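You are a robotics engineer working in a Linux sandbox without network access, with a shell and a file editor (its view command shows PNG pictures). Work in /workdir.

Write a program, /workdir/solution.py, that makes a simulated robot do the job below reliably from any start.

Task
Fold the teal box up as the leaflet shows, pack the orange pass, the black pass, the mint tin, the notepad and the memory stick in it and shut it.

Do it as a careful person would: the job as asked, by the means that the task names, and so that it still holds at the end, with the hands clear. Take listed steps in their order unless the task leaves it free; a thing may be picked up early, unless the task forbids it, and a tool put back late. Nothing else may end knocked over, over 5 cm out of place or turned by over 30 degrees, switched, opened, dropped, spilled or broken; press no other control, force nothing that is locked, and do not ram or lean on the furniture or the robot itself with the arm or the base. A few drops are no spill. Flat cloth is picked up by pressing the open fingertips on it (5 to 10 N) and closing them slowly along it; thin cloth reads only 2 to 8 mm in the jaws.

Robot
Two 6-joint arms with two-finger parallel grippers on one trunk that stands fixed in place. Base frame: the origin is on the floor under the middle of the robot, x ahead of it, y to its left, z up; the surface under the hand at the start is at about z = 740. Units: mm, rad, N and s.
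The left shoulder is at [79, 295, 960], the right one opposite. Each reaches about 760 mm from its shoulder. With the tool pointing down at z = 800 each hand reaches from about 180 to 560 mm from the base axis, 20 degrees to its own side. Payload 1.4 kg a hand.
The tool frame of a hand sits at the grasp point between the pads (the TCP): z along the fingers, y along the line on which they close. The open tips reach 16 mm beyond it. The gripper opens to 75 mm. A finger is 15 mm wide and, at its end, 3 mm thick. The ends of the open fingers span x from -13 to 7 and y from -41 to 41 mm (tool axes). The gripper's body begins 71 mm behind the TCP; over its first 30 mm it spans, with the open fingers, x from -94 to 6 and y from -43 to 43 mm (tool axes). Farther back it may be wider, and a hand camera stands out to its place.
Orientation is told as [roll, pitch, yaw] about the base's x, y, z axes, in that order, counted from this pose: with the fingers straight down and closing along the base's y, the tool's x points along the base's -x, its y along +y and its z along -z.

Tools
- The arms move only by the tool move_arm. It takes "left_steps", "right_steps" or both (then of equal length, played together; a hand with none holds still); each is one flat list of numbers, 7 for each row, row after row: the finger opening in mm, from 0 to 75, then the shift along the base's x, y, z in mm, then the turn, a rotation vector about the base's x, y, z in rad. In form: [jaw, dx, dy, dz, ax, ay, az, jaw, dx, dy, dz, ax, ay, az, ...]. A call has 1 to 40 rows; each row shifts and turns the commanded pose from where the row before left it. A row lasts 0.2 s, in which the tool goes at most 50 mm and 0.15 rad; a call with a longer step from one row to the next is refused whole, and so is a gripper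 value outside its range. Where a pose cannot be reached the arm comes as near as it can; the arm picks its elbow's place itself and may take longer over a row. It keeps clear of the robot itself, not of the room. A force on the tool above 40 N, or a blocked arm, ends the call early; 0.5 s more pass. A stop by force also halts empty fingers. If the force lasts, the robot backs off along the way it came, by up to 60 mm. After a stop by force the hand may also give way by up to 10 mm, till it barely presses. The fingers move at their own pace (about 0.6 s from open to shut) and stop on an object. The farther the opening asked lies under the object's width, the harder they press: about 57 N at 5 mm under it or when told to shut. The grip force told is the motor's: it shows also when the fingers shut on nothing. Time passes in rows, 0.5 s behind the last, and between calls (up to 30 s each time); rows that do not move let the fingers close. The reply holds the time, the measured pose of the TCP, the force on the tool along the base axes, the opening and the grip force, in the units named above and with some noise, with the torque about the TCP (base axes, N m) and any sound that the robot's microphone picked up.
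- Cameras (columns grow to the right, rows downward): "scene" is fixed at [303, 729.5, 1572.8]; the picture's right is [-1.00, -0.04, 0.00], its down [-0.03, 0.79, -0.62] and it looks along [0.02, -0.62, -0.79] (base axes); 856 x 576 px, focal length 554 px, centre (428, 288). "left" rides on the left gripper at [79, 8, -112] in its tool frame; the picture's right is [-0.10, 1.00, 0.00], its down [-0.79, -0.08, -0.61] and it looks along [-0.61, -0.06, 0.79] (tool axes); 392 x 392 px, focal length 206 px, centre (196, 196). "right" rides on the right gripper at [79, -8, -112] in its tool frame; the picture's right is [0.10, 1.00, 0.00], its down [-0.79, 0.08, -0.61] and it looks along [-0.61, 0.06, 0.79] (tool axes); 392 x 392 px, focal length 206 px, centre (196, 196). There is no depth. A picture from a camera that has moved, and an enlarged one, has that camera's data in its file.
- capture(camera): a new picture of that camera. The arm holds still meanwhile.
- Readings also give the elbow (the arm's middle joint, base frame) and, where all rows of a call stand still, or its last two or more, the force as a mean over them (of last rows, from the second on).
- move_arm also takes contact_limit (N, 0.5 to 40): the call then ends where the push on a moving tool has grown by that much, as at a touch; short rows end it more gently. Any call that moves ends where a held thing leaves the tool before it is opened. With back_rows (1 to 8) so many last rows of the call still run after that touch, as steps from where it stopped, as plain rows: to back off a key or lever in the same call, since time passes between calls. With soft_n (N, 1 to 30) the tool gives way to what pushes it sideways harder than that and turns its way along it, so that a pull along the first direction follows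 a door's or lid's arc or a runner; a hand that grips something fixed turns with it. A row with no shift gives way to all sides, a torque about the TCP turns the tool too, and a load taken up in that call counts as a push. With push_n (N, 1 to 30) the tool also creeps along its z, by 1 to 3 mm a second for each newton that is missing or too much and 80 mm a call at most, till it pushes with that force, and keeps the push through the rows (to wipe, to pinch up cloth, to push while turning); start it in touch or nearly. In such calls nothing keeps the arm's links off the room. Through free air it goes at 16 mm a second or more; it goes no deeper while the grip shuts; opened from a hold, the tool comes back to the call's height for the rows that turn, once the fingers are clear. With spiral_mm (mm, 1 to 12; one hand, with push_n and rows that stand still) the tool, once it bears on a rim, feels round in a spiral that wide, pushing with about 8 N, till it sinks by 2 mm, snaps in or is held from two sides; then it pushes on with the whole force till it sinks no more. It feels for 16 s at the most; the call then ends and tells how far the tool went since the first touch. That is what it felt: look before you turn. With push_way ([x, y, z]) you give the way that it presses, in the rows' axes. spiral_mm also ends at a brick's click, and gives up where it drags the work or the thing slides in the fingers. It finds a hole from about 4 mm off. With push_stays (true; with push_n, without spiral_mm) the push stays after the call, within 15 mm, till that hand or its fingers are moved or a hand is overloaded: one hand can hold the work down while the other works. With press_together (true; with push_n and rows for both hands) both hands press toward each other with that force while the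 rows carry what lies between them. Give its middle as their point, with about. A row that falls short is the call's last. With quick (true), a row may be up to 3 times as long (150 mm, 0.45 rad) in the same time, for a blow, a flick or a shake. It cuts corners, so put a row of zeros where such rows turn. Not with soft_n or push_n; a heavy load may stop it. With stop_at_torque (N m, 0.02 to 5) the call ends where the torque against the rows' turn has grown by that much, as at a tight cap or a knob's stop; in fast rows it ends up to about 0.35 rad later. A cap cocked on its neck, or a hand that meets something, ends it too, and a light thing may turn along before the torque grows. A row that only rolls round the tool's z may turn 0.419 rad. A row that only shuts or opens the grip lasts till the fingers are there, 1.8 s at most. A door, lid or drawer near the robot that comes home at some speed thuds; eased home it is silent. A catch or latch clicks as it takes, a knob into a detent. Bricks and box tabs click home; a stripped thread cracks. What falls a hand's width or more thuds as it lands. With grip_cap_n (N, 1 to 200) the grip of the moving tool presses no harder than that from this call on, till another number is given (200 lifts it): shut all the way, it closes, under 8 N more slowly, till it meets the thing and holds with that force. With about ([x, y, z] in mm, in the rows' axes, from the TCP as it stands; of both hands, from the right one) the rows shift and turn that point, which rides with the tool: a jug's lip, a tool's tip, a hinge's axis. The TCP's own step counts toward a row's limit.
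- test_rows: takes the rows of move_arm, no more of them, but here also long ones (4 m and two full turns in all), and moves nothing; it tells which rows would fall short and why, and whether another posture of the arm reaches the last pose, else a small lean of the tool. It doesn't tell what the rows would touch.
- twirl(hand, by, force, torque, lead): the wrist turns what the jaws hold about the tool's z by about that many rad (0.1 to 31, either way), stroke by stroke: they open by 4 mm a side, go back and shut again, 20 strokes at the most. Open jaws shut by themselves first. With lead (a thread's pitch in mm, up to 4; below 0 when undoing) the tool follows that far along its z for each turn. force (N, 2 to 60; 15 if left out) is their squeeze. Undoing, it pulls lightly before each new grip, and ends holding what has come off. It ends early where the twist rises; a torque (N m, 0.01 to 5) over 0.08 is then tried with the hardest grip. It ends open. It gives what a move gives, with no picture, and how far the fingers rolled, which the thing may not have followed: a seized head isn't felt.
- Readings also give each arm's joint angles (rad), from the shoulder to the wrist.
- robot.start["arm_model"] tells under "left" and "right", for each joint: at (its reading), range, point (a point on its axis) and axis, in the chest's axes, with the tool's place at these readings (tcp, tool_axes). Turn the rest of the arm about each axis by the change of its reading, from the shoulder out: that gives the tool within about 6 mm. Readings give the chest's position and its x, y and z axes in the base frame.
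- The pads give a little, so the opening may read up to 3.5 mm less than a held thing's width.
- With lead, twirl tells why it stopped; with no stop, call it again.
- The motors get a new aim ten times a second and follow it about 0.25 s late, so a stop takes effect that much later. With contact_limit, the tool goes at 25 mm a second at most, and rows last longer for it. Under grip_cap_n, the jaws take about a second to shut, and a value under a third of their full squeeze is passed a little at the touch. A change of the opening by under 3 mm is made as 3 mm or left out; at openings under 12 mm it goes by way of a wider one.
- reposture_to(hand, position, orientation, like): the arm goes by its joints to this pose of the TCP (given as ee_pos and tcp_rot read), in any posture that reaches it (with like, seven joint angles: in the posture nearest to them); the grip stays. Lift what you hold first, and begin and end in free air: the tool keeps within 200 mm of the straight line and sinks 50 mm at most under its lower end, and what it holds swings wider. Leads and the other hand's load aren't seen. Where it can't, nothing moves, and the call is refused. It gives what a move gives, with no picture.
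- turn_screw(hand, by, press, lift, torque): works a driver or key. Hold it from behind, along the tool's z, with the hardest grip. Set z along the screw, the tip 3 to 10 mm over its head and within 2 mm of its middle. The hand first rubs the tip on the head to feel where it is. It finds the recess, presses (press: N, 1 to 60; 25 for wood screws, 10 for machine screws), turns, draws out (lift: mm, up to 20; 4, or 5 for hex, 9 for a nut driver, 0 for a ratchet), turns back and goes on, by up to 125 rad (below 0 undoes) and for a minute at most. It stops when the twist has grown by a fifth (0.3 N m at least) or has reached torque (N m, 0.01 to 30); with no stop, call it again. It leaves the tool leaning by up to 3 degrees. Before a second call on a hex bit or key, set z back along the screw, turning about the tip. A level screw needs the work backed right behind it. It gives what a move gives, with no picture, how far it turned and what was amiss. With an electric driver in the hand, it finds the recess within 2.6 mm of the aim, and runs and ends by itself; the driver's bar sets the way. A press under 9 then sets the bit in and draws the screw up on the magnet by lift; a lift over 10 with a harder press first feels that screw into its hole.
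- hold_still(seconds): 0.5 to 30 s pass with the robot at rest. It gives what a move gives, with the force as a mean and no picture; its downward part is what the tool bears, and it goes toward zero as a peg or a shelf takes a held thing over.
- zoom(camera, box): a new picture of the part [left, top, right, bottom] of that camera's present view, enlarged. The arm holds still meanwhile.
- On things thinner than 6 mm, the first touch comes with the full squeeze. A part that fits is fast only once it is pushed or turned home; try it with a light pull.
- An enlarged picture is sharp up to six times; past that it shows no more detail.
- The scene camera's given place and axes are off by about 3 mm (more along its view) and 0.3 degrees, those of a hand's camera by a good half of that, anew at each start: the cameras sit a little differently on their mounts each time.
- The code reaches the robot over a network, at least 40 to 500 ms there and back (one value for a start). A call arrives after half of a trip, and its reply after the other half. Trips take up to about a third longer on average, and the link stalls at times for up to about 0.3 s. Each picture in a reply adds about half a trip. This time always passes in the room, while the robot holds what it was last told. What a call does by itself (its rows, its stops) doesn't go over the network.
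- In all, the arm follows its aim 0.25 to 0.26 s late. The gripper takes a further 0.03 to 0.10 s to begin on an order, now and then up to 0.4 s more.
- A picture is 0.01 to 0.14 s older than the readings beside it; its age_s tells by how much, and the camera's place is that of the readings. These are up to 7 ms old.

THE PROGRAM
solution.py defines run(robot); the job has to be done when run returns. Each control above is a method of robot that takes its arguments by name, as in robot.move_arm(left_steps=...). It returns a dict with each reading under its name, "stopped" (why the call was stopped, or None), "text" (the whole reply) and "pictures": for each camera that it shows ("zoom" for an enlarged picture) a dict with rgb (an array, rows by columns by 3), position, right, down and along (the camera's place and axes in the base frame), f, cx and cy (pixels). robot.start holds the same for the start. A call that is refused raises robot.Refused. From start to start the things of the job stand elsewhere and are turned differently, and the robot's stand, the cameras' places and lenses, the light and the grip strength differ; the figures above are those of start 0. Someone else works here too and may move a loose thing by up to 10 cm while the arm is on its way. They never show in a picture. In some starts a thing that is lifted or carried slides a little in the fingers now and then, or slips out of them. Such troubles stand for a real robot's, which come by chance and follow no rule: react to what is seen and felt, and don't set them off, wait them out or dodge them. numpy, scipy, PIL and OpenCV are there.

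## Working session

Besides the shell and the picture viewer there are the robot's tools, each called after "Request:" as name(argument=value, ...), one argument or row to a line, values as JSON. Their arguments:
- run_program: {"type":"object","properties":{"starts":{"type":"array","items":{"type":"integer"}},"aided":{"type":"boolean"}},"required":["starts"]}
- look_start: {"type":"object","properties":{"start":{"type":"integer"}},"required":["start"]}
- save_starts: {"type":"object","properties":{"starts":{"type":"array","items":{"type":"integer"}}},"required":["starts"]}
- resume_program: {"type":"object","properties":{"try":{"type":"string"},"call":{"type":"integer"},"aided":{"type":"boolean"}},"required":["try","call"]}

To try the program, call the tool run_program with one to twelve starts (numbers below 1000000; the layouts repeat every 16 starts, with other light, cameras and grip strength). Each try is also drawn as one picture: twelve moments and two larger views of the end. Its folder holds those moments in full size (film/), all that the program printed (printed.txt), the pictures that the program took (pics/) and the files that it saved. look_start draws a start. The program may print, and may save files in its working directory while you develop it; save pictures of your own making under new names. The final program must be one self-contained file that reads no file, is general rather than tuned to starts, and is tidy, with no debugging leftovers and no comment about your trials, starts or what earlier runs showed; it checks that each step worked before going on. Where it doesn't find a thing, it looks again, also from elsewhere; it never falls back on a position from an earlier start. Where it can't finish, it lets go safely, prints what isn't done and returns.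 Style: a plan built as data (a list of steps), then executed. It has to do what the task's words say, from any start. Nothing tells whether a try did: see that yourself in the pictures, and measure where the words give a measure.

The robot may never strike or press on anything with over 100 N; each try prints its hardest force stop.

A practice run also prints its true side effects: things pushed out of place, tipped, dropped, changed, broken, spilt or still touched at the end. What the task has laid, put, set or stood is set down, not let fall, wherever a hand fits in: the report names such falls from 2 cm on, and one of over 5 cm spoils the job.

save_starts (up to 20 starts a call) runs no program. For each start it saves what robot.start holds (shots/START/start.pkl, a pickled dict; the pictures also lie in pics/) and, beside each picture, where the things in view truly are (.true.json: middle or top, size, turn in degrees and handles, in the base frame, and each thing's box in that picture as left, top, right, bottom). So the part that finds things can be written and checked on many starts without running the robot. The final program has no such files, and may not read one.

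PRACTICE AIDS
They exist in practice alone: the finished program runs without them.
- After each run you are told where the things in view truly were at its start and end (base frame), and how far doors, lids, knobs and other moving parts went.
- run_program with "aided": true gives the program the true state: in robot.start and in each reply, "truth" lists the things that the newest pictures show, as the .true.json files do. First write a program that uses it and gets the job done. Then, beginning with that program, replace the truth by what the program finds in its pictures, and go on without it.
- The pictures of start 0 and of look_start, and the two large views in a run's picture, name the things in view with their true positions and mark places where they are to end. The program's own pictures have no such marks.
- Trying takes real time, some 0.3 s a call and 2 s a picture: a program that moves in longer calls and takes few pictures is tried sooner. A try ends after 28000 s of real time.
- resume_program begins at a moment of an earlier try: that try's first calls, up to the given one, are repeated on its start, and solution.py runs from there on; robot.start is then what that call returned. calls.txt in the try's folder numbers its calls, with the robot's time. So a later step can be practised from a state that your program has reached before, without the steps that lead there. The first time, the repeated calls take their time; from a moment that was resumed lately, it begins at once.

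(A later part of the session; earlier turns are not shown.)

```bash
cd /workdir/dev; sed -n '/STEP 23/,$p' ../runs/105_start301/log.txt | cut -c1-220 | head -120
```

```text
[597] STEP 23 Fold right lid wing t 1111 cpu 65
[599]  see rs 175/202 422,-130,1 e0,-1,0 r-1,1,1 Rw91~1(91)
[599] STEP 24 Fold left lid wing t 1111 cpu 65
[601]  see rs 176/201 422,-130,1 e0,-1,0 r-1,1,1 Lw90~1(90)
[601] STEP 25 RaiseBack back wall t 1111 cpu 65
[601]  settle [0.8, 1.0, 1.0, 0.92, 0.9, -1.0, 0.54, 0.83] l('left lid wing', 0) r(60, -35, 0, 18, 0) [355. -60.   0.]
[601]  slide 1.0 l(0, 275, 0, 0, 0) r(-55, -45, 0, 0, 0)
[611]  see lrs 274/373 370,-71,2 e0,-1,0 l3,1,1 r-1,-1,1
[611]  settle [0.88, 1.0, 1.0, 0.92, 1.0, 0.84, 0.92, 1.0] l('left lid wing', 24) r(60, -35, 90, 18, 90) 
[616]  see lrs 285/346 371,-71,2 e1,-1,0 l-1,3,2 r1,-2,2
[625]  see lrs 228/332 371,-71,1 e1,-2,0 l-1,2,3 r0,-1,2 B20~0
[628]  see lrsl 283/409 372,-72,1 e1,-2,0 l-1,2,3 r1,-1,2 l0,1,4 B20~0(13) Rw99~1(91)!
[628] STEP 26 StandBack back wall t 1167 cpu 69
[628]  settle [1.0] l(-90, 32, 0, 0) r(-60, -35, 0, 0, 0) 
[633]  see lrs 356/518 371,-66,2 e1,4,0 l2,-10,5 r-1,3,0 Fl71~1(79)!
[633]  settle [1.0] l(-90, 32, 0, 0) r(-60, -35, 0, 0, 0) 
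[639]   stood [369.0, -77.0] t0 pz[365.0, 59.0, 769.0] Lid75 Rw91 Fl81 T92 [-6.  5. -9.]
[645]  see lrs 346/558 371,-70,1 e1,0,0 l1,0,0 r0,-1,0 B17~1 Lid18~1 Fl70~3(80)!
[645]  settle [1.0] l(-90, 32, 0, 0) r(-60, -35, 0, 0, 0) 
[650]   stood [369.0, -77.0] t0 pz[365.0, 57.0, 772.0] Lid73 Rw91 Fl77 T92 [ -3. -12.   2.]
[655]  see lrs 382/483 371,-71,1 e1,-2,0 l0,2,0 r0,-1,1 B9~1 Lid41~1(37)
[658]  see lrsl 519/670 371,-71,1 e1,-1,0 l1,2,0 r0,-1,1 l-1,-1,2 B9~1(12) Lid42~1(37)
[661]  see lrslr 571/777 372,-71,1 e2,-1,0 l1,2,0 r1,-1,1 l-1,0,2 r-5,-4,1 B8~1(12) Lid42~1(37)
[661]  settle [1.0] l(-90, 32, 0, 0) r(-60, -35, 0, 0, 0) 
[666]  see lrs 363/451 371,-71,1 e1,-2,0 l0,2,0 r-1,-1,1
[670]   stood [368.0, -77.0] t0 pz[365.0, 58.0, 772.0] Lid74 Rw91 Fl74 T92 [ -3. -13.   2.]
[675]  see lrs 198/427 371,-65,1 e1,4,0 l1,1,0 r0,0,0 B18~3 Lid30~3(37)
[677]  see lrsr 486/670 371,-71,1 e1,-1,0 l0,1,0 r0,-1,1 r-1,-1,1 B9~1 Lid41~1(37)
[679]  see lrsrr 547/801 372,-70,1 e2,0,0 l0,-1,-2 r1,0,1 r0,0,1 r-4,-4,0 B6~1(12) Lid44~1(37)
[679]  settle [1.0] l(-90, 32, 0, 0) r(-60, -35, 0, 0, 0) 
[684]  see lrs 361/451 371,-71,1 e1,-2,0 l0,2,-2 r0,-2,1 Lid44~0(37)
[688]   stood [368.0, -77.0] t0 pz[365.0, 58.0, 772.0] Lid74 Rw91 Fl70 T92 [ -5. -11.   1.]
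[693]  see lrs 199/411 371,-59,1 e1,11,0 l1,0,1 r-1,0,0 B21~2 Lid26~3(37)!
[695]  see lrsr 443/626 373,-71,1 e3,-2,0 l1,1,-1 r1,-1,1 r-6,-1,2 B8~1 Lid43~1(37)
[695]  settle [1.0] l(-90, 32, 0, 0) r(-60, -35, 0, 0, 0) 
[700]  see lrs 349/442 371,-71,1 e1,-2,0 l1,2,-1 r0,-1,1 Lid43~0(37)
[704]   stood [368.0, -77.0] t0 pz[365.0, 58.0, 772.0] Lid74 Rw91 Fl67 T92 [ -4. -11.   1.]
[709]  see lrs 203/419 371,-65,1 e1,5,0 l1,0,1 r0,0,0 B16~2 Lid32~3(37)
[711]  see lrsr 479/648 371,-71,1 e1,-2,0 l0,1,0 r0,-1,1 r-1,-1,1 B8~1 Lid42~1(37)
[713]  see lrsrr 530/740 372,-71,1 e2,-1,0 l0,1,-1 r1,-1,1 r0,0,1 r-5,-3,2 B8~1(12) Lid42~1(37)
[713]  settle [1.0] l(-90, 32, 0, 0) r(-60, -35, 0, 0, 0) 
[718]  see lrs 354/437 371,-71,1 e1,-2,0 l1,1,0 r-1,-2,0
[722]   stood [368.0, -77.0] t0 pz[365.0, 57.0, 772.0] Lid74 Rw91 Fl63 T92 [-5. -9.  2.]
[727]  see lrs 200/474 370,-36,1 e1,33,0 l0,-2,3 r0,0,0 B43~1 Lid1~1(37)!
[729]  see lrsr 436/610 372,-71,1 e2,-2,0 l1,1,-1 r1,-1,1 r-5,0,4 B8~1 Lid42~1(37)
  File "solution.py", line 2393, in run
    main(robot)
    ~~~~^^^^^^^
  File "solution.py", line 2445, in main
    execute(job,plan)
    ~~~~~~~^^^^^^^^^^
  File "solution.py", line 2330, in execute
    raise Trouble(f"the {step.name} doesn't stay as it should")
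solmod.Trouble: the back wall doesn't stay as it should
[729] END cpu 78 clock None
```

```bash
cd /workdir/dev; cat calls.py tr.py tx.py | head -50; ls ../runs/105_start301 | head -60; sed -n '/STEP 18/,/STEP 23/p' ../runs/105_start301/log.txt | cut -c1-200
```

```text
import sys,pickle,glob,numpy as np
from geo import *
np.set_printoptions(precision=1,suppress=True,linewidth=200)
d=glob.glob(f'/workdir/runs/{sys.argv[1]}*')[0]
a,b=(int(sys.argv[2]),int(sys.argv[3])) if len(sys.argv)>3 else (0,9999)
for n,name,kw,r in pickle.load(open(d+'/calls.pkl','rb')):
    if not a<=n<=b or name in('capture','zoom'): continue
    s=f"{n} t{r.get('clock')}"
    for h in HANDS:
        if h+'_steps' in kw:
            R=np.array(kw[h+'_steps']).reshape(-1,7)
            s+=f" {h[0].upper()}x{len(R)} d{R[:,1:4].sum(0)} ->{np.array(r[h+'_ee_pos'])} F{np.array(r[h+'_contact_force'])} w{r[h+'_grip_width']} q{np.round(np.degrees(r[h+'_joint angles']))[Chain.USED].astype(int)}"
    extra=[l for l in r['text'].split('\n') if not l.startswith(('left_','right_','clock','chest')) and 'joints allow' not in l]
    print(s,*extra)
from load import *
# ./py tr.py RUN a b : truth of the box angles at each scene picture
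last=None
for v in views(sys.argv[1]):
    if int(sys.argv[2])<=v['n']<=int(sys.argv[3]):
        T={t['name']:t for t in v['truth'] or []}
        cur={s:round(T['teal box '+n]['now']) for n,s in SHORT.items() if 'teal box '+n in T}
        last=last or {}
        ch={k:x for k,x in cur.items() if abs(last.get(k,999)-x)>1}
        last|=ch
        if ch: print(v['n'],' '.join(f'{k}{x}' for k,x in ch.items()),end=' | ')
print()
import pickle,sys,glob
log=pickle.load(open(glob.glob('/workdir/runs/'+sys.argv[1]+'*/calls.pkl')[0],'rb'))
for n,name,kw,r in log:
    if str(n) in sys.argv[2:]:
        print(n,name,{k:v for k,v in kw.items() if 'steps' not in k},r['stopped'])
        print('  '+'\n  '.join(l for l in r['text'].split('\n') if not l.startswith(('left_','right_','chest','clock'))))
calls.pkl
calls.txt
ck_0.pkl
ck_1.pkl
ck_10.pkl
ck_11.pkl
ck_12.pkl
ck_13.pkl
ck_14.pkl
ck_15.pkl
ck_16.pkl
ck_17.pkl
ck_18.pkl
ck_19.pkl
ck_2.pkl
ck_20.pkl
ck_21.pkl
ck_22.pkl
ck_23.pkl
ck_24.pkl
ck_25.pkl
ck_26.pkl
ck_3.pkl
ck_4.pkl
ck_5.pkl
ck_6.pkl
ck_7.pkl
ck_8.pkl
ck_9.pkl
film
film.png
log.txt
pics
printed.txt
solution.py
views00.pkl
views01.pkl
views02.pkl
views03.pkl
[401] STEP 18 RaiseFront front wall t 728 cpu 51
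[401]  settle [0.85] r(90, 0, -25, 115) l(25, 55, 45, 34, 315) 
[406]  see lrs 341/432 359,-102,5 e-1,2,0 l1,0,1 r0,-7,-2
[411]   front 88.7 24.7 0.6 2.3
[416]  see lrs 220/302 361,-105,5 e0,1,0 l1,-2,1 r0,0,1 F40~2(43) T45~2(41)
[416] STEP 19 RollIn front wall t 759 cpu 52
[416]  settle [0.58] r(90,) l(25, 55, 45, 34, 315) 
[421]  see lrs 361/468 360,-105,5 e0,1,0 l2,0,2 r-1,-2,1
[424]   roll 37.1 90.5 98.3 45.4 [ 2.  0. -6.]
[425]   swung 21.7 90.6 83.4 79.8 [  1.  -4. -12.]
[426]   pinch 11.1 90.3 68.9 106.3 [  1.   1. -13.]
[430]   seat 6.5 14.2 9.8 89.2 73.1 99.0 
[431] LEFT 3 9
[434] LEFT 7 12
[438]   seat 8.8 9.4 4.5 89.5 90.4 90.1 heard: click, click
[440] STOP stopped in row 7 (right hand): the force on the tool passed its limit at 46 N (the readings are from after the stop); the commanded pose is now the measured one []
[440] TROUBLE an arm was stopped (stopped in row 7 (right hand): the force on the tool passed its limit at 46 N (the readings are from after the stop); the commanded pose is now the measured one)
[449]  see lrs 192/288 363,-104,6 e1,0,0 l2,-1,3 r-1,0,0
[449] STEP 20 Fold right lid wing t 818 cpu 53
[449]  settle [1.0] l(-90, 0, 0) 
[453]  see ls 215/305 363,-105,6 e1,0,0 l1,1,1
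[457]   stand 4.1 58 56.9 10.7 [ 2. -0.  2.] [4.7, -1.6, 21.9]
[458]   lift 58 56.9 46.8 G 0.0
[462]  see ls 198/302 360,-106,7 e0,0,0 l2,1,1 Rw8~4(12)
[462]  settle [1.0] l(-90, 0, 0) 
[466]   stand 2.4 58 56.0 14.0 [1. 1. 3.] [4.2, -1.8, 20.3]
[471]   lift 58 56.0 51.2 46.9 37.4 20.2 11.4 G 0.1
[475]  see ls 180/290 356,-108,7 e-1,0,0 l2,1,1 Rw52~1(54)
[475]  settle [1.0] l(-90, 0, 0) 
[478]   bend 18.1 153.4 G 0.1
[482]  see ls 187/297 355,-109,8 e0,0,0 l1,2,2 Rw89~1(91)
[482] STEP 21 Fold left lid wing t 893 cpu 56
[482]  settle [-1.0] [ 395. -120.    0.]
[482]  slide 1.0 l(0, 200, 0, 0, 0) r(-55, -45, 0, 0, 0)
[493]  see lrs 334/378 394,-116,3 e0,0,0 l1,1,1 r0,-2,1
[493]  settle [0.48] l(90, -12, 0) 
[497]  see ls 173/245 394,-117,3 e0,0,0 l1,1,1
[502]   stand 2.3 58 56.9 11.8 [-1. -3. -1.] [-2.5, -0.7, 22.8]
[503]   lift 58 56.9 47.1 G 0.1
[507]  see ls 178/239 395,-117,3 e0,-1,0 l0,1,1 Lw-2~7(0)
[509]  see lsl 208/281 395,-117,3 e1,-1,0 l0,1,1 l0,0,0 Lw-2~5(0)
[509]  settle [0.04] l(90, -12, 0) [ 415. -120.    0.]
[509]  slide 1.0 l(-60, 200, 0, 0, 0) r(-55, -45, 0, 0, 0)
[521]  see lrs 324/380 417,-118,3 e1,0,0 l1,1,0 r0,-2,1
[521]  settle [1.0] l(90, 0, 0) 
[525]  see ls 209/272 418,-119,3 e1,0,0 l0,1,1
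[529]   stand 6.5 58 56.9 11.7 [-1. -3. -0.] [-2.7, -2.5, 24.5]
[530]   lift 58 56.9 47.8 G 0.1
[534]  see ls 201/263 421,-120,2 e1,0,0 l0,1,0 Lw11~5(11)
[534]  settle [1.0] l(90, 0, 0) 
[540]   stand 1.8 57 58.1 13.0 [-1. -5.  1.] [-3.9, -0.3, 19.7]
[546]   lift 57 58.1 55.9 51.5 42.2 32.8 19.6 10.9 G 0.0
[550]  see ls 208/271 423,-121,1 e1,0,0 l-1,1,1 Lw53~1(56)
[550]  settle [0.99] l(90, 0, 0) 
[553]   bend 16.2 151.3 G 0.0
[557]  see ls 193/285 424,-121,1 e2,-1,0 l-2,2,2 Lw89~25(90)
[559]  see lsl 255/356 424,-121,1 e2,-1,0 l-3,3,2 l0,-1,2 Lw88~1(90)
[559] STEP 22 Fold lid flap t 1033 cpu 62
[559]  settle [1.0] l(-90, 0, 20) 
[562]  see ls 243/299 423,-121,1 e0,0,0 l1,1,1
[566]   stand 2.7 58 56.8 11.0 [1. 2. 1.] [1.4, 0.8, 23.8]
[567]   lift 58 56.8 46.7 G 0.1
[571]  see ls 243/301 423,-126,1 e1,0,0 l1,1,0 Fl11~3(13)
[571]  settle [1.0] l(-90, 0, 20) 
[576]   stand 2.1 57 55.4 13.5 [2. 2. 2.] [1.6, 2.7, 19.7]
[581]   lift 57 55.4 50.3 41.9 32.2 17.9 8.8 G 0.1
[585]  see ls 229/297 423,-129,1 e0,0,0 l1,1,1 Fl55~1(55)
[585]  settle [1.0] l(-90, 0, 20) 
[588]   bend 29.2 134.0 G 0.9
[592]  see ls 201/293 423,-130,1 e1,-1,0 l1,1,1 Fl87~10(79)
[594]  see lsl 235/358 423,-131,1 e1,-1,0 l1,2,1 l1,0,1 Fl78~2(79)
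[597]  see lslr 322/428 424,-132,1 e1,-2,0 l1,3,2 l1,0,1 r-2,1,0 Fl79~1(79)
[597] STEP 23 Fold right lid wing t 1111 cpu 65
```

```bash
cd /workdir/dev; cat ways.py | sed -n 100,192p; cat harness.py | head -70
```

```text
    def over(self, back, angle):
        """The point at which the moving finger has pushed the panel past upright to an angle."""
        a = np.radians(angle)
        arc = np.degrees(np.arctan2(0.65 * back * np.sin(a) - CARD * np.cos(a), back + 0.65 * back * np.cos(a)))
        swing = min(angle - 90, 30, arc if angle > 130 else 90)
        width = (CARD / 2 * (1 + np.cos(a)) + back * np.sin(a)) / np.sin(a - np.radians(swing))
        return self.point(back, swing, width, angle, squeeze=2)

    def release(self, back, swing, width, jaw):
        opening = [self.point(back, swing, w, press=16) for w in np.linspace(width, jaw, int(max(jaw - width, 0)) // 9 + 2)[1:]]
        return opening + opening[-1:] + opening[-1].lifting()


def pushing(box, name, peak, r, spot, count=8):
    """The points at which the closed fingers push a panel round, at a spot of it."""
    points = []
    for angle in np.r_[np.linspace(box.angles[name], peak - 8, count), peak]:
        state = box.folded({name: angle})
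        way = state.poses[name][:3, 2]
        force = moment(box, name, angle) / spot[0] + ("side" in name) * np.interp(angle, (135, 150), (0, 11))
        points.append(Point(touching(state, name, r, put(state.poses[name], (*spot, 0)), -way), force * way, 6, state, way))
    return points


def lid_point(box, r, along, back, lid, down):
    """The point at which the closed fingers hold the lid in a state, their tips some way under its end."""
    state = box.folded({"back wall": back, "lid": lid})
    plate = state.poses["lid"]
    normal = plate[:3, 2]
    if back + lid < 90:
        tip, way = put(plate, (LENGTH["lid"], along, 0)) - down * UP, state.frame[:3, 1]
    else:
        tip, way = put(plate, (LENGTH["lid"] - down, along, 0)), -normal
    return Point(touching(state, "lid", r, tip, way), normal, 10, state, normal)


def lid_path(box):
    """The back wall's angle, the lid's, and how far from the lid's end the fingertips are, as a finger pushes a straight lid over."""
    now = box.angles["back wall"], box.angles["lid"]
    steps = [(30, 0, 26), (50, 7, 32), (70, 10, 38), (88, 12, 42), (90, 28, 46), (90, 43, 52)]
    return [(*now, np.interp(sum(now), (10, 100), (22, 42)))] + [step for step in steps if step[0] + step[1] > sum(now) + 10]


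def lid_pushes(box, steps, behind=50):
    """Ways to push the lid through some steps: a dislike, how, what gives the point for a step, and the points before and on the lid."""
    crease = box.creases["back wall"]
    for how in grid((-90, 90), (32, 40), (-18, 0, 18), (-40, 0, 40)):
        yaw, lean, tilt, along = how
        point = functools.partial(lid_point, box, leaning(crease, yaw, -lean, tilt), along)
        swing = [point(*step) for step in steps]
        first, far = (swing[0].clear(back * crease[:3, 0]) for back in (20, behind))
        yield abs(tilt) / 100 + (lean - 32) / 100 + abs(along) / 500, how, point, [far.hover(115), far, first], swing


def grips(name):
    """Ways to take a thing: the tool's pose in the thing's axes, the width between the jaws, and a dislike."""
    length, breadth, _ = SIZES[name]
    # the jaws' yaw, where the fingertips go, the width, a dislike
    if "pass" in name:
        holds = [(0, (0, 0, 10), 21, 0)]
    elif "stick" in name:
        holds = [(0, (x, 0, 7), breadth, 0) for x in (-16, 16)]
    else:
        holds = [(0, (0, 0, 5), breadth, 0), (90, (0, 0, 5), length, 0.1)]
    options = []
    for (yaw, spot, width, dislike), flip, lean, tilt in grid(holds, (0, 180), range(-36, 37, 12), (0, -12, 12)):
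        if tilt == 0 if abs(lean) < 30 else "pass" not in name:
            r = rot((0, 0, np.radians(yaw + flip))) @ rot((np.radians(tilt), 0, 0)) @ tool(0, lean)
            options.append((standing(spot + UP * abs(r[2, 1]) * width / 3, r), width, dislike + abs(lean) / 150 + abs(tilt) / 50))
    return options


def carries(box, name, start, goals, neighbours=(), hands=HANDS):
    """Ways to carry a thing from its frame to one of some others, each of them with a dislike."""
    strokes = []
    for (grip, width, dislike), (goal, worse) in grid(grips(name), goals):
        take, lay = (Point(frame @ grip, -2 * UP, 5, box) for frame in (start, goal))
        over = [point.hover(85 if frame[2, 3] > TABLE else 52) for point, frame in ((take, start), (lay, goal))]
        fingers = hand_balls(lay.pose, width + 7)[:FINGERS]
        room = min([6] + [(off_block(fingers, frame, size) - RADII[:FINGERS]).min() for other, frame in neighbours for size in blocks(other)])
        strokes.append(Stroke(width + 7, [name, "floor"], dislike + worse - room / 40, (width, goal), come=over[:1], take=[take], over=over[1:], lay=[lay]))
    return Ways(strokes, hands)


def drags(box, name, frame, heading, goals):
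    """Ways to draw a thing along the table to one of some frames, with the closed fingers on its top."""
    strokes = []
    for (goal, dislike), yaw, lean, aside in grid(goals, range(0, 360, 90), (0, 15, 30, 40, 50, 60), (0, -70, 70)):
        top = Point(tiptoe(put(frame, (0, 0, 18)), tool(heading + aside + yaw, lean, heading + aside)), -6 * UP, 6, box)
        shift = gap(frame, goal)[:3]
        end = top.clear(shift, 6)._replace(push=top.push + 3 * unit(shift))
        strokes.append(Stroke(0, [name], dislike + lean / 300 + abs(aside) / 700, (yaw, lean, aside), come=[top.hover()], press=[top, end]))
    return Ways(strokes)

import pickle, os, sys, time, traceback
np.set_printoptions(precision=1, suppress=True, linewidth=220)
SHORT={'left side':'Ls','right side':'Rs','left front ear':'Lf','right front ear':'Rf','left back ear':'Lb','right back ear':'Rb','front wall':'F','wall top':'T','inner wall':'I','back wall':'B','lid':'Lid','left lid wing':'Lw','right lid wing':'Rw','lid flap':'Fl'}
class Spy:
    """dev wrapper: counts calls, logs"""
    def __init__(self, robot, n=0):
        self.r=robot; self.n=n; self.start=robot.start; self.Refused=robot.Refused; self.truth=robot.start.get('truth'); self.log=[]
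    def __getattr__(self, name):
        def call(**kw):
            self.n+=1
            r=getattr(self.r,name)(**kw)
            self.truth=r.get('truth',self.truth)
            self.log.append((self.n,name,kw,{k:v for k,v in r.items() if k!='pictures'}))
            for k,p in r.get('pictures',{}).items():
                self.last=p
            return r
        return call
    def __getstate__(self): return {}
    def __setstate__(self,s): pass
SPY=None
LOG=None
def say(*a):
    print(f'[{SPY.n}]',*a,file=LOG,flush=True)
def tstate():
    if not SPY.truth: return ''
    T={t['name']:t for t in SPY.truth}; b=T.get('teal box')
    return (f"box {b['centre']} y{b['yaw']:.0f} t{b['tilt']} " if b else '')+' '.join(f"{s}{T['teal box '+n]['now']:.0f}" for n,s in SHORT.items() if 'teal box '+n in T)
import types
def _mod():
    m=types.ModuleType('solmod'); sys.modules['solmod']=m
    for n,c in list(globals().items()):
        if isinstance(c,type) and c.__module__ in ('<run_path>','solution','solmod','__main__'): c.__module__='solmod'; setattr(m,n,c)
def checkpoint(name,state):
    pickle.dump((SPY.n,state),open(f'ck_{name}.pkl','wb')); say('CHECKPOINT',name)
def begin(robot,resume=None):
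    global SPY,LOG
    LOG=open('log.txt','w'); _mod()
    SPY=Spy(robot)
    if resume:
        SPY.n,state=pickle.load(open('/workdir/runs/'+resume,'rb'))
        return state
def true_box(truth,box):
    T={t['name']:t for t in truth}
    ang={n:T['teal box '+n]['now'] for n in NAMES if 'teal box '+n in T}
    box=box.folded(ang)
    if 'teal box lid' in T and 'teal box back wall' not in T:
        box=box.folded({'back wall':np.degrees(np.arcsin(np.clip((T['teal box lid']['pivot'][2]-741.5)/52.8,-1,1)))})
    local=Box(np.eye(4),box.angles)
    A=[local.creases[n][:2,3] for n in ang]; B=[T['teal box '+n]['pivot'][:2] for n in ang]
    if 'teal box' in T: A.append((0,0)); B.append(T['teal box']['centre'][:2])
    A,B=np.array(A),np.array(B); frame=box.frame
    if len(A)>2:
        a,b=A-A.mean(0),B-B.mean(0)
        yaw=np.arctan2((a[:,0]*b[:,1]-a[:,1]*b[:,0]).sum(),(a*b).sum())
        frame=flat_pose(*(B.mean(0)-rot((0,0,yaw))[:2,:2]@A.mean(0)),yaw)
    return Box(frame,box.angles),ang
def run(robot):
    t=time.process_time()
    try:
        main(robot)
    except Exception:
        LOG.write(''.join(traceback.format_exc().splitlines(True)[-9:])); print('EXC')
    finally:
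        say('END cpu',round(time.process_time()-t),'clock',SPY.log[-1][3].get('clock') if SPY.log else 0)
        pickle.dump(SPY.log,open('calls.pkl','wb')); [pickle.dump(VIEWS[k:k+60],open(f'views{k//60:02d}.pkl','wb')) for k in range(0,len(VIEWS),60)]; LOG.close()
VIEWS=[]
def keep(hands,camera,view):
    picture=dict(SPY.last); picture['rgb']=cv2.imencode('.jpg',np.asarray(picture['rgb'])[...,:3],[cv2.IMWRITE_JPEG_QUALITY,95,cv2.IMWRITE_JPEG_SAMPLING_FACTOR,cv2.IMWRITE_JPEG_SAMPLING_FACTOR_444])[1]
    VIEWS.append(dict(n=SPY.n,camera=camera,picture=picture,pose=view.pose,truth=SPY.truth,frame=hands.room.box.frame,angles=hands.room.box.angles,things=dict(hands.room.things),
```

```bash
cd /workdir/dev; ./py tr.py 105_start301 590 660; echo; ./py tr.py 105_start300 510 570; echo; ./py calls.py 105_start301 616 645 | cut -c1-260; grep -n "def lstate" -A8 harness.py
```

```text
591 Lf90 Lb91 Rb100 B0 Lid0 Lw90 Rw91 Fl79 | 594 Rs90 | 597 Ls90 | 609 F90 T92 I87 | 614 Rf90 | 623 Lid-2 | 628 B13 | 653 Lid37 Fl77 | 

515 Ls91 Lf90 Lb95 Rb101 B0 Lid0 Lw96 Rw94 Fl80 | 529 F90 T90 I89 | 534 Rs90 Rf90 | 543 Lid-2 Lw90 | 563 B38 Lid0 | 

617 t1143.3 Rx13 d[ -45.6  -21.3 -120. ] ->[ 423.8 -121.2  755.8] F[-0.5 -0.1 23.5] w0.0 q[ 25  45  95  37  74 -62] stops so far: 1, the hardest at 46 N
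618 t1145.7 Lx9 d[ -0.8 -17.8 -63.2] ->[261.8 131.9 776.8] F[1.2 0.1 1.1] w27.9 q[ 42  13 143  12  82 -48] stops so far: 1, the hardest at 46 N
619 t1148.6 Lx5 d[0. 0. 0.] ->[260.2 133.6 775.4] F[-0.7  1.  -0.4] w2.3 q[ 41  13 143  11  81 -48] stops so far: 1, the hardest at 46 N
620 t1155.6 Lx31 d[  2.6 -25.2  51.5] ->[261.6 104.3 831.2] F[-2.7  0.6  1.7] w2.5 q[ 49  12 127  34  89 -41] stops so far: 1, the hardest at 46 N
621 t1158.0 Lx9 d[ 2.3  4.2 73.4] ->[262.5 111.4 898. ] F[ 0.5 -0.5 -0.5] w27.6 q[ 49   4 119  50  89 -42] stops so far: 1, the hardest at 46 N
622 t1160.4 Rx9 d[ 43.7  24.2 124.2] ->[ 425.6 -120.6  824.5] F[-4.7 -0.8 -0.7] w0.0 q[ 25  37  91  48  74 -62] stops so far: 1, the hardest at 46 N
626 t1164.6 Rx15 d[-171.8 -352.9  164.4] ->[ 259.8 -470.4  992.5] F[ 3.1 -2.   1.4] w0.0 q[-35   9  92  82  91 -31] stops so far: 1, the hardest at 46 N
627 t1166.6 Lx7 d[111.  -99.1 -60.8] ->[375.3  12.3 842.5] F[-4.7  5.3  0.6] w75.0 q[43 45 72 58 93  2] stops so far: 1, the hardest at 46 N
629 t1169.8 Lx11 d[-18.1 276.4  20.3] ->[360.4 290.6 860.7] F[4.6 1.1 0.1] w0.0 q[-12  24 108  52  62 -14] stops so far: 1, the hardest at 46 N
630 t1173.2 Rx14 d[  51.1  352.9 -167.5] ->[ 310.1 -120.5  828.5] F[-1.5 -1.7  1.3] w0.0 q[ 31  27 107  49  90  33] stops so far: 1, the hardest at 46 N
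634 t1174.8 Lx1 d[-4.5  7.8  4.1] ->[354.4 296.1 861.4] F[ 4.1  0.9 -2. ] w0.0 q[-13  23 109  53  62 -15] stops so far: 1, the hardest at 46 N
635 t1175.5 Rx1 d[2.1 7.  2.9] ->[ 309.4 -114.3  829.6] F[-2.7 -1.5  0.2] w0.0 q[ 32  28 106  50  90  34] stops so far: 1, the hardest at 46 N
636 t1178.9 Rx14 d[  -9.2  -18.4 -103.1] ->[ 310.8 -119.5  758.2] F[ 2.6  0.7 21.9] w0.0 q[ 32  37 111  36  91  34] stops so far: 1, the hardest at 46 N
637 t1181.1 Lx8 d[  2.2 -25.5 -76.5] ->[354.8 271.7 788.4] F[0.1 1.5 1. ] w0.0 q[ -9  32 116  35  61 -12] stops so far: 1, the hardest at 46 N
638 t1188.6 Lx34 d[   6.8 -264.3  153.4] ->[364.4   5.5 952.1] F[2.8 0.3 2.1] w0.0 q[31 19 96 40 64 35] stops so far: 1, the hardest at 46 N
639 t1194.2 stops so far: 1, the hardest at 46 N
640 t1202.9 Lx40 d[  -5.3  301.6 -134.4] ->[354.4 306.1 805.8] F[ 3.4  1.1 -2.9] w0.0 q[-14  31 112  43  61 -18] stops so far: 1, the hardest at 46 N
641 t1204.6 Lx6 d[-1.   0.6 54.2] ->[353.6 306.2 859.6] F[-0.4 -0.7 -1.8] w0.0 q[-15  24 108  54  61 -18] stops so far: 1, the hardest at 46 N
642 t1207.0 Rx9 d[ 13.7  14.1 108.1] ->[ 313.1 -116.9  830.3] F[-2.2 -1.1 -1.3] w0.0 q[ 31  27 106  49  90  34] stops so far: 1, the hardest at 46 N
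78:def lstate():
79-    T={t['name']:t for t in SPY.truth or []}; b=T.get('teal box'); l=T.get('teal box lid')
80-    return (f"{b['centre'][:2]} t{b['tilt']} " if b else '')+(f"pz{l['pivot']} " if l and 'teal box back wall' not in T else '')+' '.join(f"{SHORT[n]}{T['teal box '+n]['now']:.0f}" for n in ('back wall','lid','left lid wing','right lid wing','lid flap','wall top') if 'teal box '+n in T)
81-def ints(a): return ','.join(str(int(round(x))) for x in a)
82-def saw(box,views,ranges,cov,corrections,sought,seen):
83-    out=[' see',''.join(v.camera[0] for v in views),f'{seen.sum()}/{sought.sum()}',ints(xyyaw(box.frame))]
84-    ang={}
85-    if SPY.truth:
86-        tb,ang=true_box([t for v in VIEWS[-len(views):] for t in v['truth']],box)
```

```bash
cd /workdir/dev; cat vw.py; ./py vw.py 105_start301 623,624,625,628,631,632,633,643,644,645
```

```text
from load import *
# ./py vw.py RUN call,call,... [cols]
V=views(sys.argv[1]); want=[int(x) for x in sys.argv[2].split(',')]; ims=[]
for v in V:
    if v['n'] in want:
        im=rgb(v); s=392/im.shape[0]; im=cv2.resize(im,None,fx=s,fy=s); cv2.putText(im,f"{v['n']}{v['camera'][0]}",(5,20),0,.7,(255,255,0),2); ims.append(im)
        T={t['name']:t for t in v['truth'] or []}
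        print(v['n'],v['camera'],T.get('teal box',{}).get('centre'),' '.join(f"{s}{T['teal box '+n]['now']:.0f}" for n,s in SHORT.items() if 'teal box '+n in T))
c=int(sys.argv[3]) if len(sys.argv)>3 else 3
rows=[np.hstack(ims[i:i+c]) for i in range(0,len(ims),c)]; w=max(r.shape[1] for r in rows)
cv2.imwrite('/tmp/a.png',np.vstack([np.pad(r,((0,0),(0,w-r.shape[1]),(0,0))) for r in rows])[...,::-1])
623 left [369.0, -77.0, 741.0] Rs90 Lf90 Rf90 Rb100 F90 T92 I87 Lid-2 Lw90
624 right [369.0, -77.0, 741.0] Rs90 Lf90 Rf90 Rb100 F90 T92 I87 Lid-2 Lw90
625 scene [369.0, -77.0, 741.0] Rs90 Lf90 Rf90 Rb100 F90 T92 I87 Lid-2 Lw90
628 left [369.0, -77.0, 741.0] Ls90 Rs90 Lb91 Rb100 T92 B13 Lid-2 Lw90 Rw91
631 left [369.0, -77.0, 741.0] Ls90 Lf90 Rf90 Lb91 F90 T92 I87 Lid-2 Fl79
632 right [369.0, -77.0, 741.0] Ls90 Lf90 Rf90 Lb91 F90 T92 I87 Lid-2 Fl79
633 scene [369.0, -77.0, 741.0] Ls90 Lf90 Rf90 Lb91 F90 T92 I87 Lid-2 Fl79
643 left [369.0, -77.0, 741.0] Ls90 Rs90 Lf90 Rf90 Lb91 F90 T92 I87 Fl80
644 right [369.0, -77.0, 741.0] Ls90 Rs90 Lf90 Rf90 Lb91 F90 T92 I87 Fl80
645 scene [369.0, -77.0, 741.0] Ls90 Rs90 Lf90 Rf90 Lb91 F90 T92 I87 Fl80
```

View /tmp/a.png

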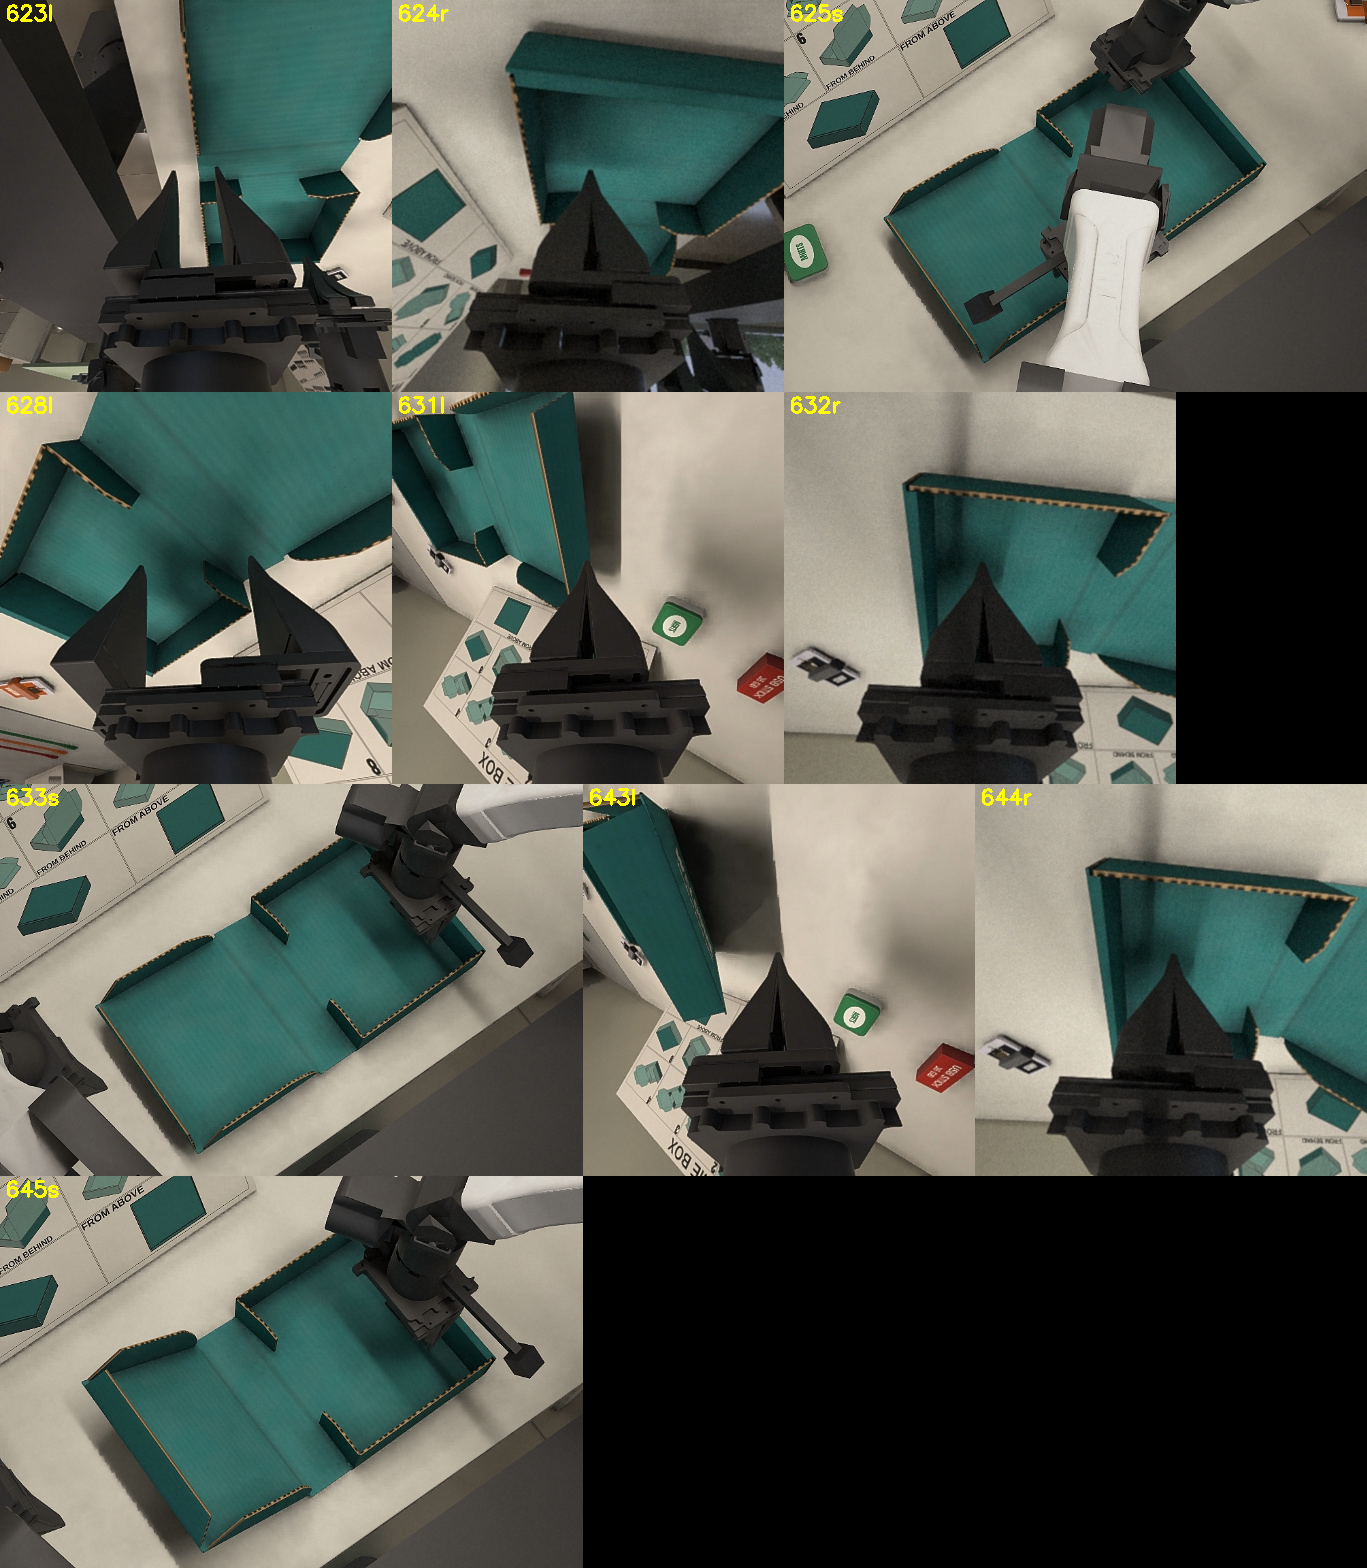

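```bash
cd /workdir/runs; for d in 089_* 091_* 101_* 105_*; do echo -n "$d: "; sed -n '/STEP 25/,/STEP 26/p' $d/log.txt | grep -o " B-\?[0-9]*~[0-9]*\(([0-9-]*)\)\?" | tr -d '\n'; echo -n " |"; if [[ $d == 105* ]]; then sed -n '/STEP 26/,/STEP 37/p' $d/log.txt | grep -o " \(B\|Lid\)-\?[0-9]*~[0-9]*\(([0-9-]*)\)\?" | tr -d '\n' | cut -c1-200; fi; echo; done | grep -v "^$"
```

```text
089_start56:  B14~0 |
089_start59:  B14~0 |
089_start61:  |
089_start63:  B18~0 B18~0(12) B13~0(12) |
089_start64:  B14~0 B14~0(13) |
089_start65:  B14~0 B14~0(14) B14~0(14) |
089_start66:  B12~1 B12~1(12) |
089_start68:  B11~1 |
089_start70:  B13~1 B13~1(13) B14~0(13) |
089_start74:  B7~1 B9~1 |
089_start76:  B13~1 |
089_start78:  B14~0 |
091_start103:  B14~0 |
091_start109:  B13~0 B13~0(12) B13~0(12) |
091_start116:  B12~1 |
091_start61:  B12~1 |
091_start67:  B13~1 |
091_start69:  B12~1 |
091_start71:  B14~0 |
091_start72:  B16~1 B12~1(13) |
091_start73:  B13~1 |
091_start75:  B14~0 |
091_start77:  B14~0 |
091_start79:  B12~1 |
101_start80:  B17~1 B12~1(13) |
101_start81:  B14~0 |
101_start82:  B13~1 |
101_start83:  B13~1 |
101_start84:  B13~1 |
101_start85:  B15~1 |
101_start86:  B14~1 |
101_start88:  B14~1 |
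101_start90:  B11~1 |
101_start92:  B13~1 |
101_start94:  B14~0 |
101_start95:  B13~1 |
105_start300:  B12~1 | B40~1 Lid-2~1 B40~1(38) Lid-1~1(-0) B39~1(38) Lid-1~1(-0)
105_start301:  B20~0 B20~0(13) | B17~1 Lid18~1 B9~1 Lid41~1(37) B9~1(12) Lid42~1(37) B8~1(12) Lid42~1(37) B18~3 Lid30~3(37) B9~1 Lid41~1(37) B6~1(12) Lid44~1(37) Lid44~0(37) B21~2 Lid26~3(37) B8~1 Lid43~1(37) Lid43~0(37) B16~2 Lid32
105_start302:  B15~0 | B37~1 Lid1~1 B35~1(37) Lid-6~1(-0) B35~1(37) Lid3~2(-0) B36~1(37) Lid2~1(-0)
105_start303:  B12~1 | B40~1 Lid-1~1(-0) B39~1(39) Lid0~1(-0) B39~1(39) Lid0~1(-0)
105_start304:  B12~1 | B46~2 Lid-9~2(-0) B43~1(39) Lid-4~2(-0) B41~1(39) Lid-3~2(-0)
105_start305:  B12~1 | B40~1 Lid-2~1(-0) B39~1(38) Lid-1~1(-0) B38~1(38) Lid0~1(-0)
105_start306:  B13~0 | B40~1(39) Lid-1~1 B39~1(39) Lid-0~1(-0) B39~1(39) Lid0~1(-0)
105_start307:  B14~1 | B42~1 Lid-4~1 B41~1(38) Lid-4~1(-0) B40~1(38) Lid-2~1(-0)
105_start308:  B14~0 | B37~1 Lid1~2 B35~2 Lid4~2(-0) B35~1(37) Lid5~2(-0) B34~1(37) Lid5~2(-0)
105_start309:  B13~1 | B39~1(39) Lid-1~1(-0) B37~1(39) Lid2~1(-0) B37~1(39) Lid2~1(-0)
105_start310:  B11~1 | B39~1 Lid-1~2 B37~1 Lid0~1
105_start311:  B13~0 | B39~1 Lid-2~1 B39~1(37) Lid-2~1(-0) B38~1(37) Lid-1~1(-0)
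```

```bash
cd /workdir/dev; sed -n 255,300p work.py; cat look.py | sed -n 1,190p
```

```text
    def lack(self, room):
        """By how much the step falls short of being done."""
        return self.enough - sum(room.box.angles[name] for name in self.names)

    def check(self, job, expected):
        job.room.box = job.room.box.folded(expected)
        angles = job.room.box.angles
        job.eyes.see({names: limits for names, limits in self.ranges.items() if angles.get(names, 0) < limits[1] + 30})


class Fold(Step):
    """One hand lifts a short panel by its edge, stroke by stroke, and then bends it over."""
    tries, squeezes = 20, (12, 15, 9, 18)

    def ways(self, box, room):
        strokes, flat = [], box.folded(dict.fromkeys(self.names, 0))
        straight = [y for x, y in PANELS[self.names[-1]][3] if x == LENGTH[self.names[-1]]]
        for how in grid((-90, 90), (-20, -12, 0, 12, 20), (-26, -13, 0, 13, 26) if self.name == "wall top" else (-40, -20, 0, 20, 40)):
            fingers = Straddle(flat, self.name, *how)
            jaw = fingers.length + 14
            land = fingers.land(6, jaw)[-1]
            bend = fingers.rocking(14, jaw)[2:5:2] + [fingers.pry(14, jaw - 4)[-1], fingers.over(12, 120)]
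            bend += [fingers.over(44, 125), fingers.over(44, self.peak)] * (self.peak > 120)
            if min(straight) + 10 < fingers.along < max(straight) - 10:
                strokes.append(Stroke(jaw, [PANELS[self.name][0], *self.names], abs(fingers.lean) / 40 + abs(fingers.along) / 1000, how,
                                      come=[land.hover(80)], bend=[land] + bend))
        return Ways(strokes), None

    def do(self, job):
        (work,) = job.approach(self)
        fingers = Straddle(Box(work.move @ HOME, job.room.box.angles), self.name, *work.how)
        rest = (self.lift if fingers.angle < 52 else self.bend)(job.hands, job.hands.arm[work.hand], fingers)
        job.hands.follow(work.hand, [Point(job.hands.arm[work.hand].goal).hover(70)] + work.come)
        self.check(job, dict.fromkeys(self.names, max(rest, fingers.angle) / len(self.names)))

    def lift(self, hands, arm, fingers):
        back, flat = 14, fingers.angle < 8
        width = back + fingers.span
        *down, met = fingers.meet(back, width)
        hands.follow(arm.hand, down)
        shift = (NUDGE - hands.trace(arm.hand, met, 2)) * met.way
        arm.trim, fingers.box = np.zeros(6), Box(pose(shift) @ fingers.box.frame, fingers.box.angles)
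        self.squeezes = self.squeezes[1:] + self.squeezes[:1]
        for less in (0, 3.2, 6.4):
            stand = fingers.point(back, -3.5 if flat else -1, width - less, press=24 if flat else 21, thrust=3)
            hands.follow(arm.hand, [stand] + [stand._replace(jaw=stand.jaw - 3.2)] * 2, grip_cap_n=self.squeezes[-1] if flat else 15)


# ---------------------------------------------------------------- looking

class Eyes:
    """Keeps the room as the cameras show it."""

    def __init__(self, hands):
        self.hands, self.body, self.room = hands, hands.body, hands.room
        self.wide = View(self.body.robot.start["pictures"]["scene"])
        self.off = dict.fromkeys(HANDS, np.eye(4))

    def take(self, camera, points=None):
        """A picture that is ready for matching; the scene's is enlarged to some points."""
        crop = None
        if camera == "scene" and points is not None:
            px, size = self.wide.project(points).reshape(-1, 2), vec(*self.wide.teal.shape[::-1])
            half = size * np.clip(((np.ptp(px, axis=0) + 50) / size).max(), 0.25, 1) / 2
            middle = np.clip((px.min(0) + px.max(0)) / 2, half, size - half)
            crop = np.r_[middle - half, middle + half].round().tolist()
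        view = self.body.look(camera, crop)
        keep(self.hands, camera, view)  # DEV
        prepare(view, [balls(arm, arm.now(), arm.width)[0] for arm in self.body.arm.values()], self.room.box)
        view.camera = camera
        if camera == "scene":
            view.pivot, view.spread = view.pose[:3, 3].copy(), np.repeat((0.5, 0.0008), 3)
        else:
            view.pivot, view.spread = put(self.body.arm[camera].now(), TIP), np.repeat((1.8, 0.007), 3)
        return view

    def visit(self, hand, target, away=220, swing=0):
        """Takes a hand to where its camera sees a point from above, and gives that picture; None where it can't."""
        arm, options = self.hands.arm[hand], []
        for yaw, lean, more in grid((0, -25, 25, -50, 50, -80, 80), (0, 15, 30, 45), (0, 50, 110)):
            heading = bearing(arm, target)
            goal = looking(arm, target, tool(heading + swing + yaw, lean, heading), away + more)
            centres, inside = balls(arm, goal, 75)
            room = min(1, self.room.score(centres, inside), box_room(centres, self.room.box) / 3)
            options.append((room - abs(yaw) / 300 - lean / 150 - more / 400, room, goal))
        _, room, goal = max(options, key=score_of)
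        if room < 0.3:
            return None
        other = self.hands.arm[OTHER[hand]]
        crowded = apart(balls(arm, goal, 75)[0], balls(other, other.goal, 75)[0]).min() < 70
        (self.hands.only if crowded else self.hands.arrive)({hand: goal}, {hand: 75})
        return self.take(hand)

    def survey(self):
        """Finds the blank, the errors of the scene camera and of the arms, the leaflet and the loose things."""
        for camera in ("scene", *HANDS) * 2:
            self.hands.only()
            view = self.take(camera) if camera == "scene" else self.visit(camera, vec(400, 0, TABLE), 400)
            blank, share = find_blank(view) if view else (None, 0)
            if share < 0.25:
                continue
            self.room.box = blank
            self.hands.only()
            view = self.take("scene", blank.corners())
            self.room.box = blank = locate(view, blank if camera == "scene" else search(blank, [view], {}), (0.01, 1e-5))[0]
            self.body.scene = locate(view, blank, (3, 0.005))[1] @ self.body.scene
            world(blank)  # DEV
            ahead = [self.calibrate(hand) for hand in HANDS]
            if all(ahead):
                break
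        else:
            raise Trouble("the flat box wasn't found")
        leaflet = find_leaflet(ahead + [self.take("scene")], blank)
        if leaflet is not None:
            self.room.things["leaflet"] = leaflet
        self.seek(list(LOOKS))
        for name in LOOKS:
            self.inspect(name)
        self.room.edge = min(blank.frame[0, 3] - 160, *(frame[0, 3] - 30 for frame in self.room.things.values()))
        across = [frame[1, 3] for frame in self.room.things.values()]
        self.room.span = min(across) - 60, max(across) + 60
        say("survey edge", round(self.room.edge), *[f"{k[:3]}{xyyaw(f).round()}" for k, f in self.room.things.items()])

    def calibrate(self, hand):
        """Learns an arm's errors from pictures of the flat blank. If they agree, gives a picture of what lies beyond it."""
        arm, shots, view = self.hands.arm[hand], [], None
        for goal in survey_poses(arm, self.room):
            self.hands.arrive({hand: goal}, {hand: 75})
            shot = self.take(hand)
            edges = match_outline(shot, self.room.box)
            if edges:
                shots.append((shot, edges))
                if len(shots) in (1, 3):
                    fit_arm(arm, shots)
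        while len(shots) > 4 and not view:
            misfit = fit_arm(arm, shots)
            shots.pop(misfit.argmax())
            if misfit.max() < 0.8:
                self.hands.arrive({hand: pose((330, 230 * arm.side, 1010), tool(-20 * arm.side, 48, -20 * arm.side))})
                view = self.take(hand)
        self.hands.only()
        return view

    def spot(self, name, view, least=0.68, misses=()):
        """Notes where a picture shows a thing; places of misses count less. Gives the likeness, or 0 where that is too little.
        Among the box's shadows, a poor match can only confirm the place at which the thing was laid."""
        known, options = self.room.things.get(name), [(0, None)]
        for likeness, frame in candidates(view, name, self.room.box) if view else ():
            if likeness > 0.8 or name not in self.room.laid or min(frame[2, 3], known[2, 3]) == TABLE:
                options.append((likeness - 0.07 * sum(distance(frame, miss, 0) < 30 for miss in misses), frame))
            elif distance(frame, known, 0) < 25:
                options.append((likeness + 0.15, known))
        likeness, frame = max(options, key=score_of)
        if likeness > least:
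            self.room.things[name] = frame
        if view: spotted(name, view, likeness, frame)  # DEV
        return likeness * (likeness > least)

    def seek(self, names, misses=()):
        """Looks for things from more and more places, till all are found."""
        def pictures():
            self.hands.only(jaws=dict.fromkeys(HANDS, 75))
            yield from map(self.take, ("scene", *HANDS))
            box = self.room.box
            for hand in HANDS:
                yield self.visit(hand, box.frame[:3, 3], 280)
            for (x, y), (hand, arm) in grid([(560, 400), (330, 420), (560, 120), (280, 120), (450, 600)], self.hands.arm.items()):
                yield self.visit(hand, vec(x, y * arm.side, TABLE), 330)

        for view in pictures():
            names = [name for name in names if not self.spot(name, view, misses=misses)]
            if not names:
                return
        raise Trouble(f"the {' and the '.join(names)} can't be found")

    def inspect(self, name):
        """Finds a thing, and makes sure of it by a close look."""
        misses = []
        for _ in range(6):
            likeness = 0
            for swing in (0, 40, -40):
                place = self.room.things[name][:3, 3]
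                if likeness <= 0.78 and (likeness or misses or not swing):
                    likeness = self.spot(name, self.visit(nearer(place), place, 200, swing), likeness or 0.68) or likeness
            if likeness:
                return
            misses.append(self.room.things[name])
            self.seek([name], misses[1:])
        raise Trouble(f"the {name} can't be made out")

    def see(self, ranges=None, visits=4):
        """Brings the box up to date. Ranges are the limits of the angles that may have changed much."""
        ranges, box = ranges or {}, self.room.box
        loose = [name for names in ranges for name in np.atleast_1d(names)]
        fast = {"back wall", "lid", *["front wall"] * int(box.angles["front wall"] < 3)} - set(loose) | set(LATCHED if box.latched else ())
        spread = np.r_[25, 25, 8, [0.2 if name in fast else 25 if name in loose else 1.5 if abs(box.angles[name]) < 3 else 3 for name in NAMES[1:]]]
        near = [hand for hand, arm in self.body.arm.items() if distance(arm.goal, self.hands.park[hand]) > 50]
        views = [self.take(camera, box.corners()) for camera in near + ["scene"]]
        for visit in range(visits + 1):
            found, covariance, corrections, sought, seen = fit(search(box, views, ranges), box, spread, views)
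            unsure = [names for names in ranges if not settled(found, np.atleast_1d(names), covariance, sought, seen)]
            lost = seen.sum() < max(40, 0.5 * sought.sum())
            saw(found, views, ranges, covariance, corrections, sought, seen)  # DEV
            self.room.box = found
            if visit == visits or not lost and (not unsure or visit >= 2):
                break
            panel = "floor" if lost else np.atleast_1d(unsure[0])[-1]
            target = found.corners()[NAMES.index(panel)].mean(0)
            view = self.visit((nearer(target), OTHER[nearer(target)])[visit % 2], target, 290 if lost else 210, 40 * (visit // 2))
            views += [view] * bool(view)
        self.off |= {view.camera: inv(correction) for view, correction in zip(views, corrections)}

    def move_for(self, hand, planned=HOME):
        """What takes strokes from where they were planned to the box, as this hand has to aim at it."""
        return self.off[hand] @ self.room.box.frame @ inv(planned)


def settled(box, names, covariance, sought, seen):
    """Whether the pictures tell well enough how far these creases are folded together."""
    pick = np.isin(NAMES, names)
    weights, angle = np.r_[0, 0, pick], sum(box.angles[name] for name in names)
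    matters = 1 if "ear" in names[0] or angle > 40 else 0.5
    return np.sqrt(weights @ covariance @ weights) * matters < 3.5 and seen[pick].sum() >= 0.4 * sought[pick].sum()


def bearing(arm, point):
    return np.degrees(np.arctan2(point[1] - 300 * arm.side, point[0] - 60))


def stretch(frame):
    """How far a place lies from the nearer shoulder."""
    return np.hypot(frame[0, 3] - 60, abs(frame[1, 3]) - 300)


def nearer(point):
    return "left" if point[1] > 0 else "right"
```

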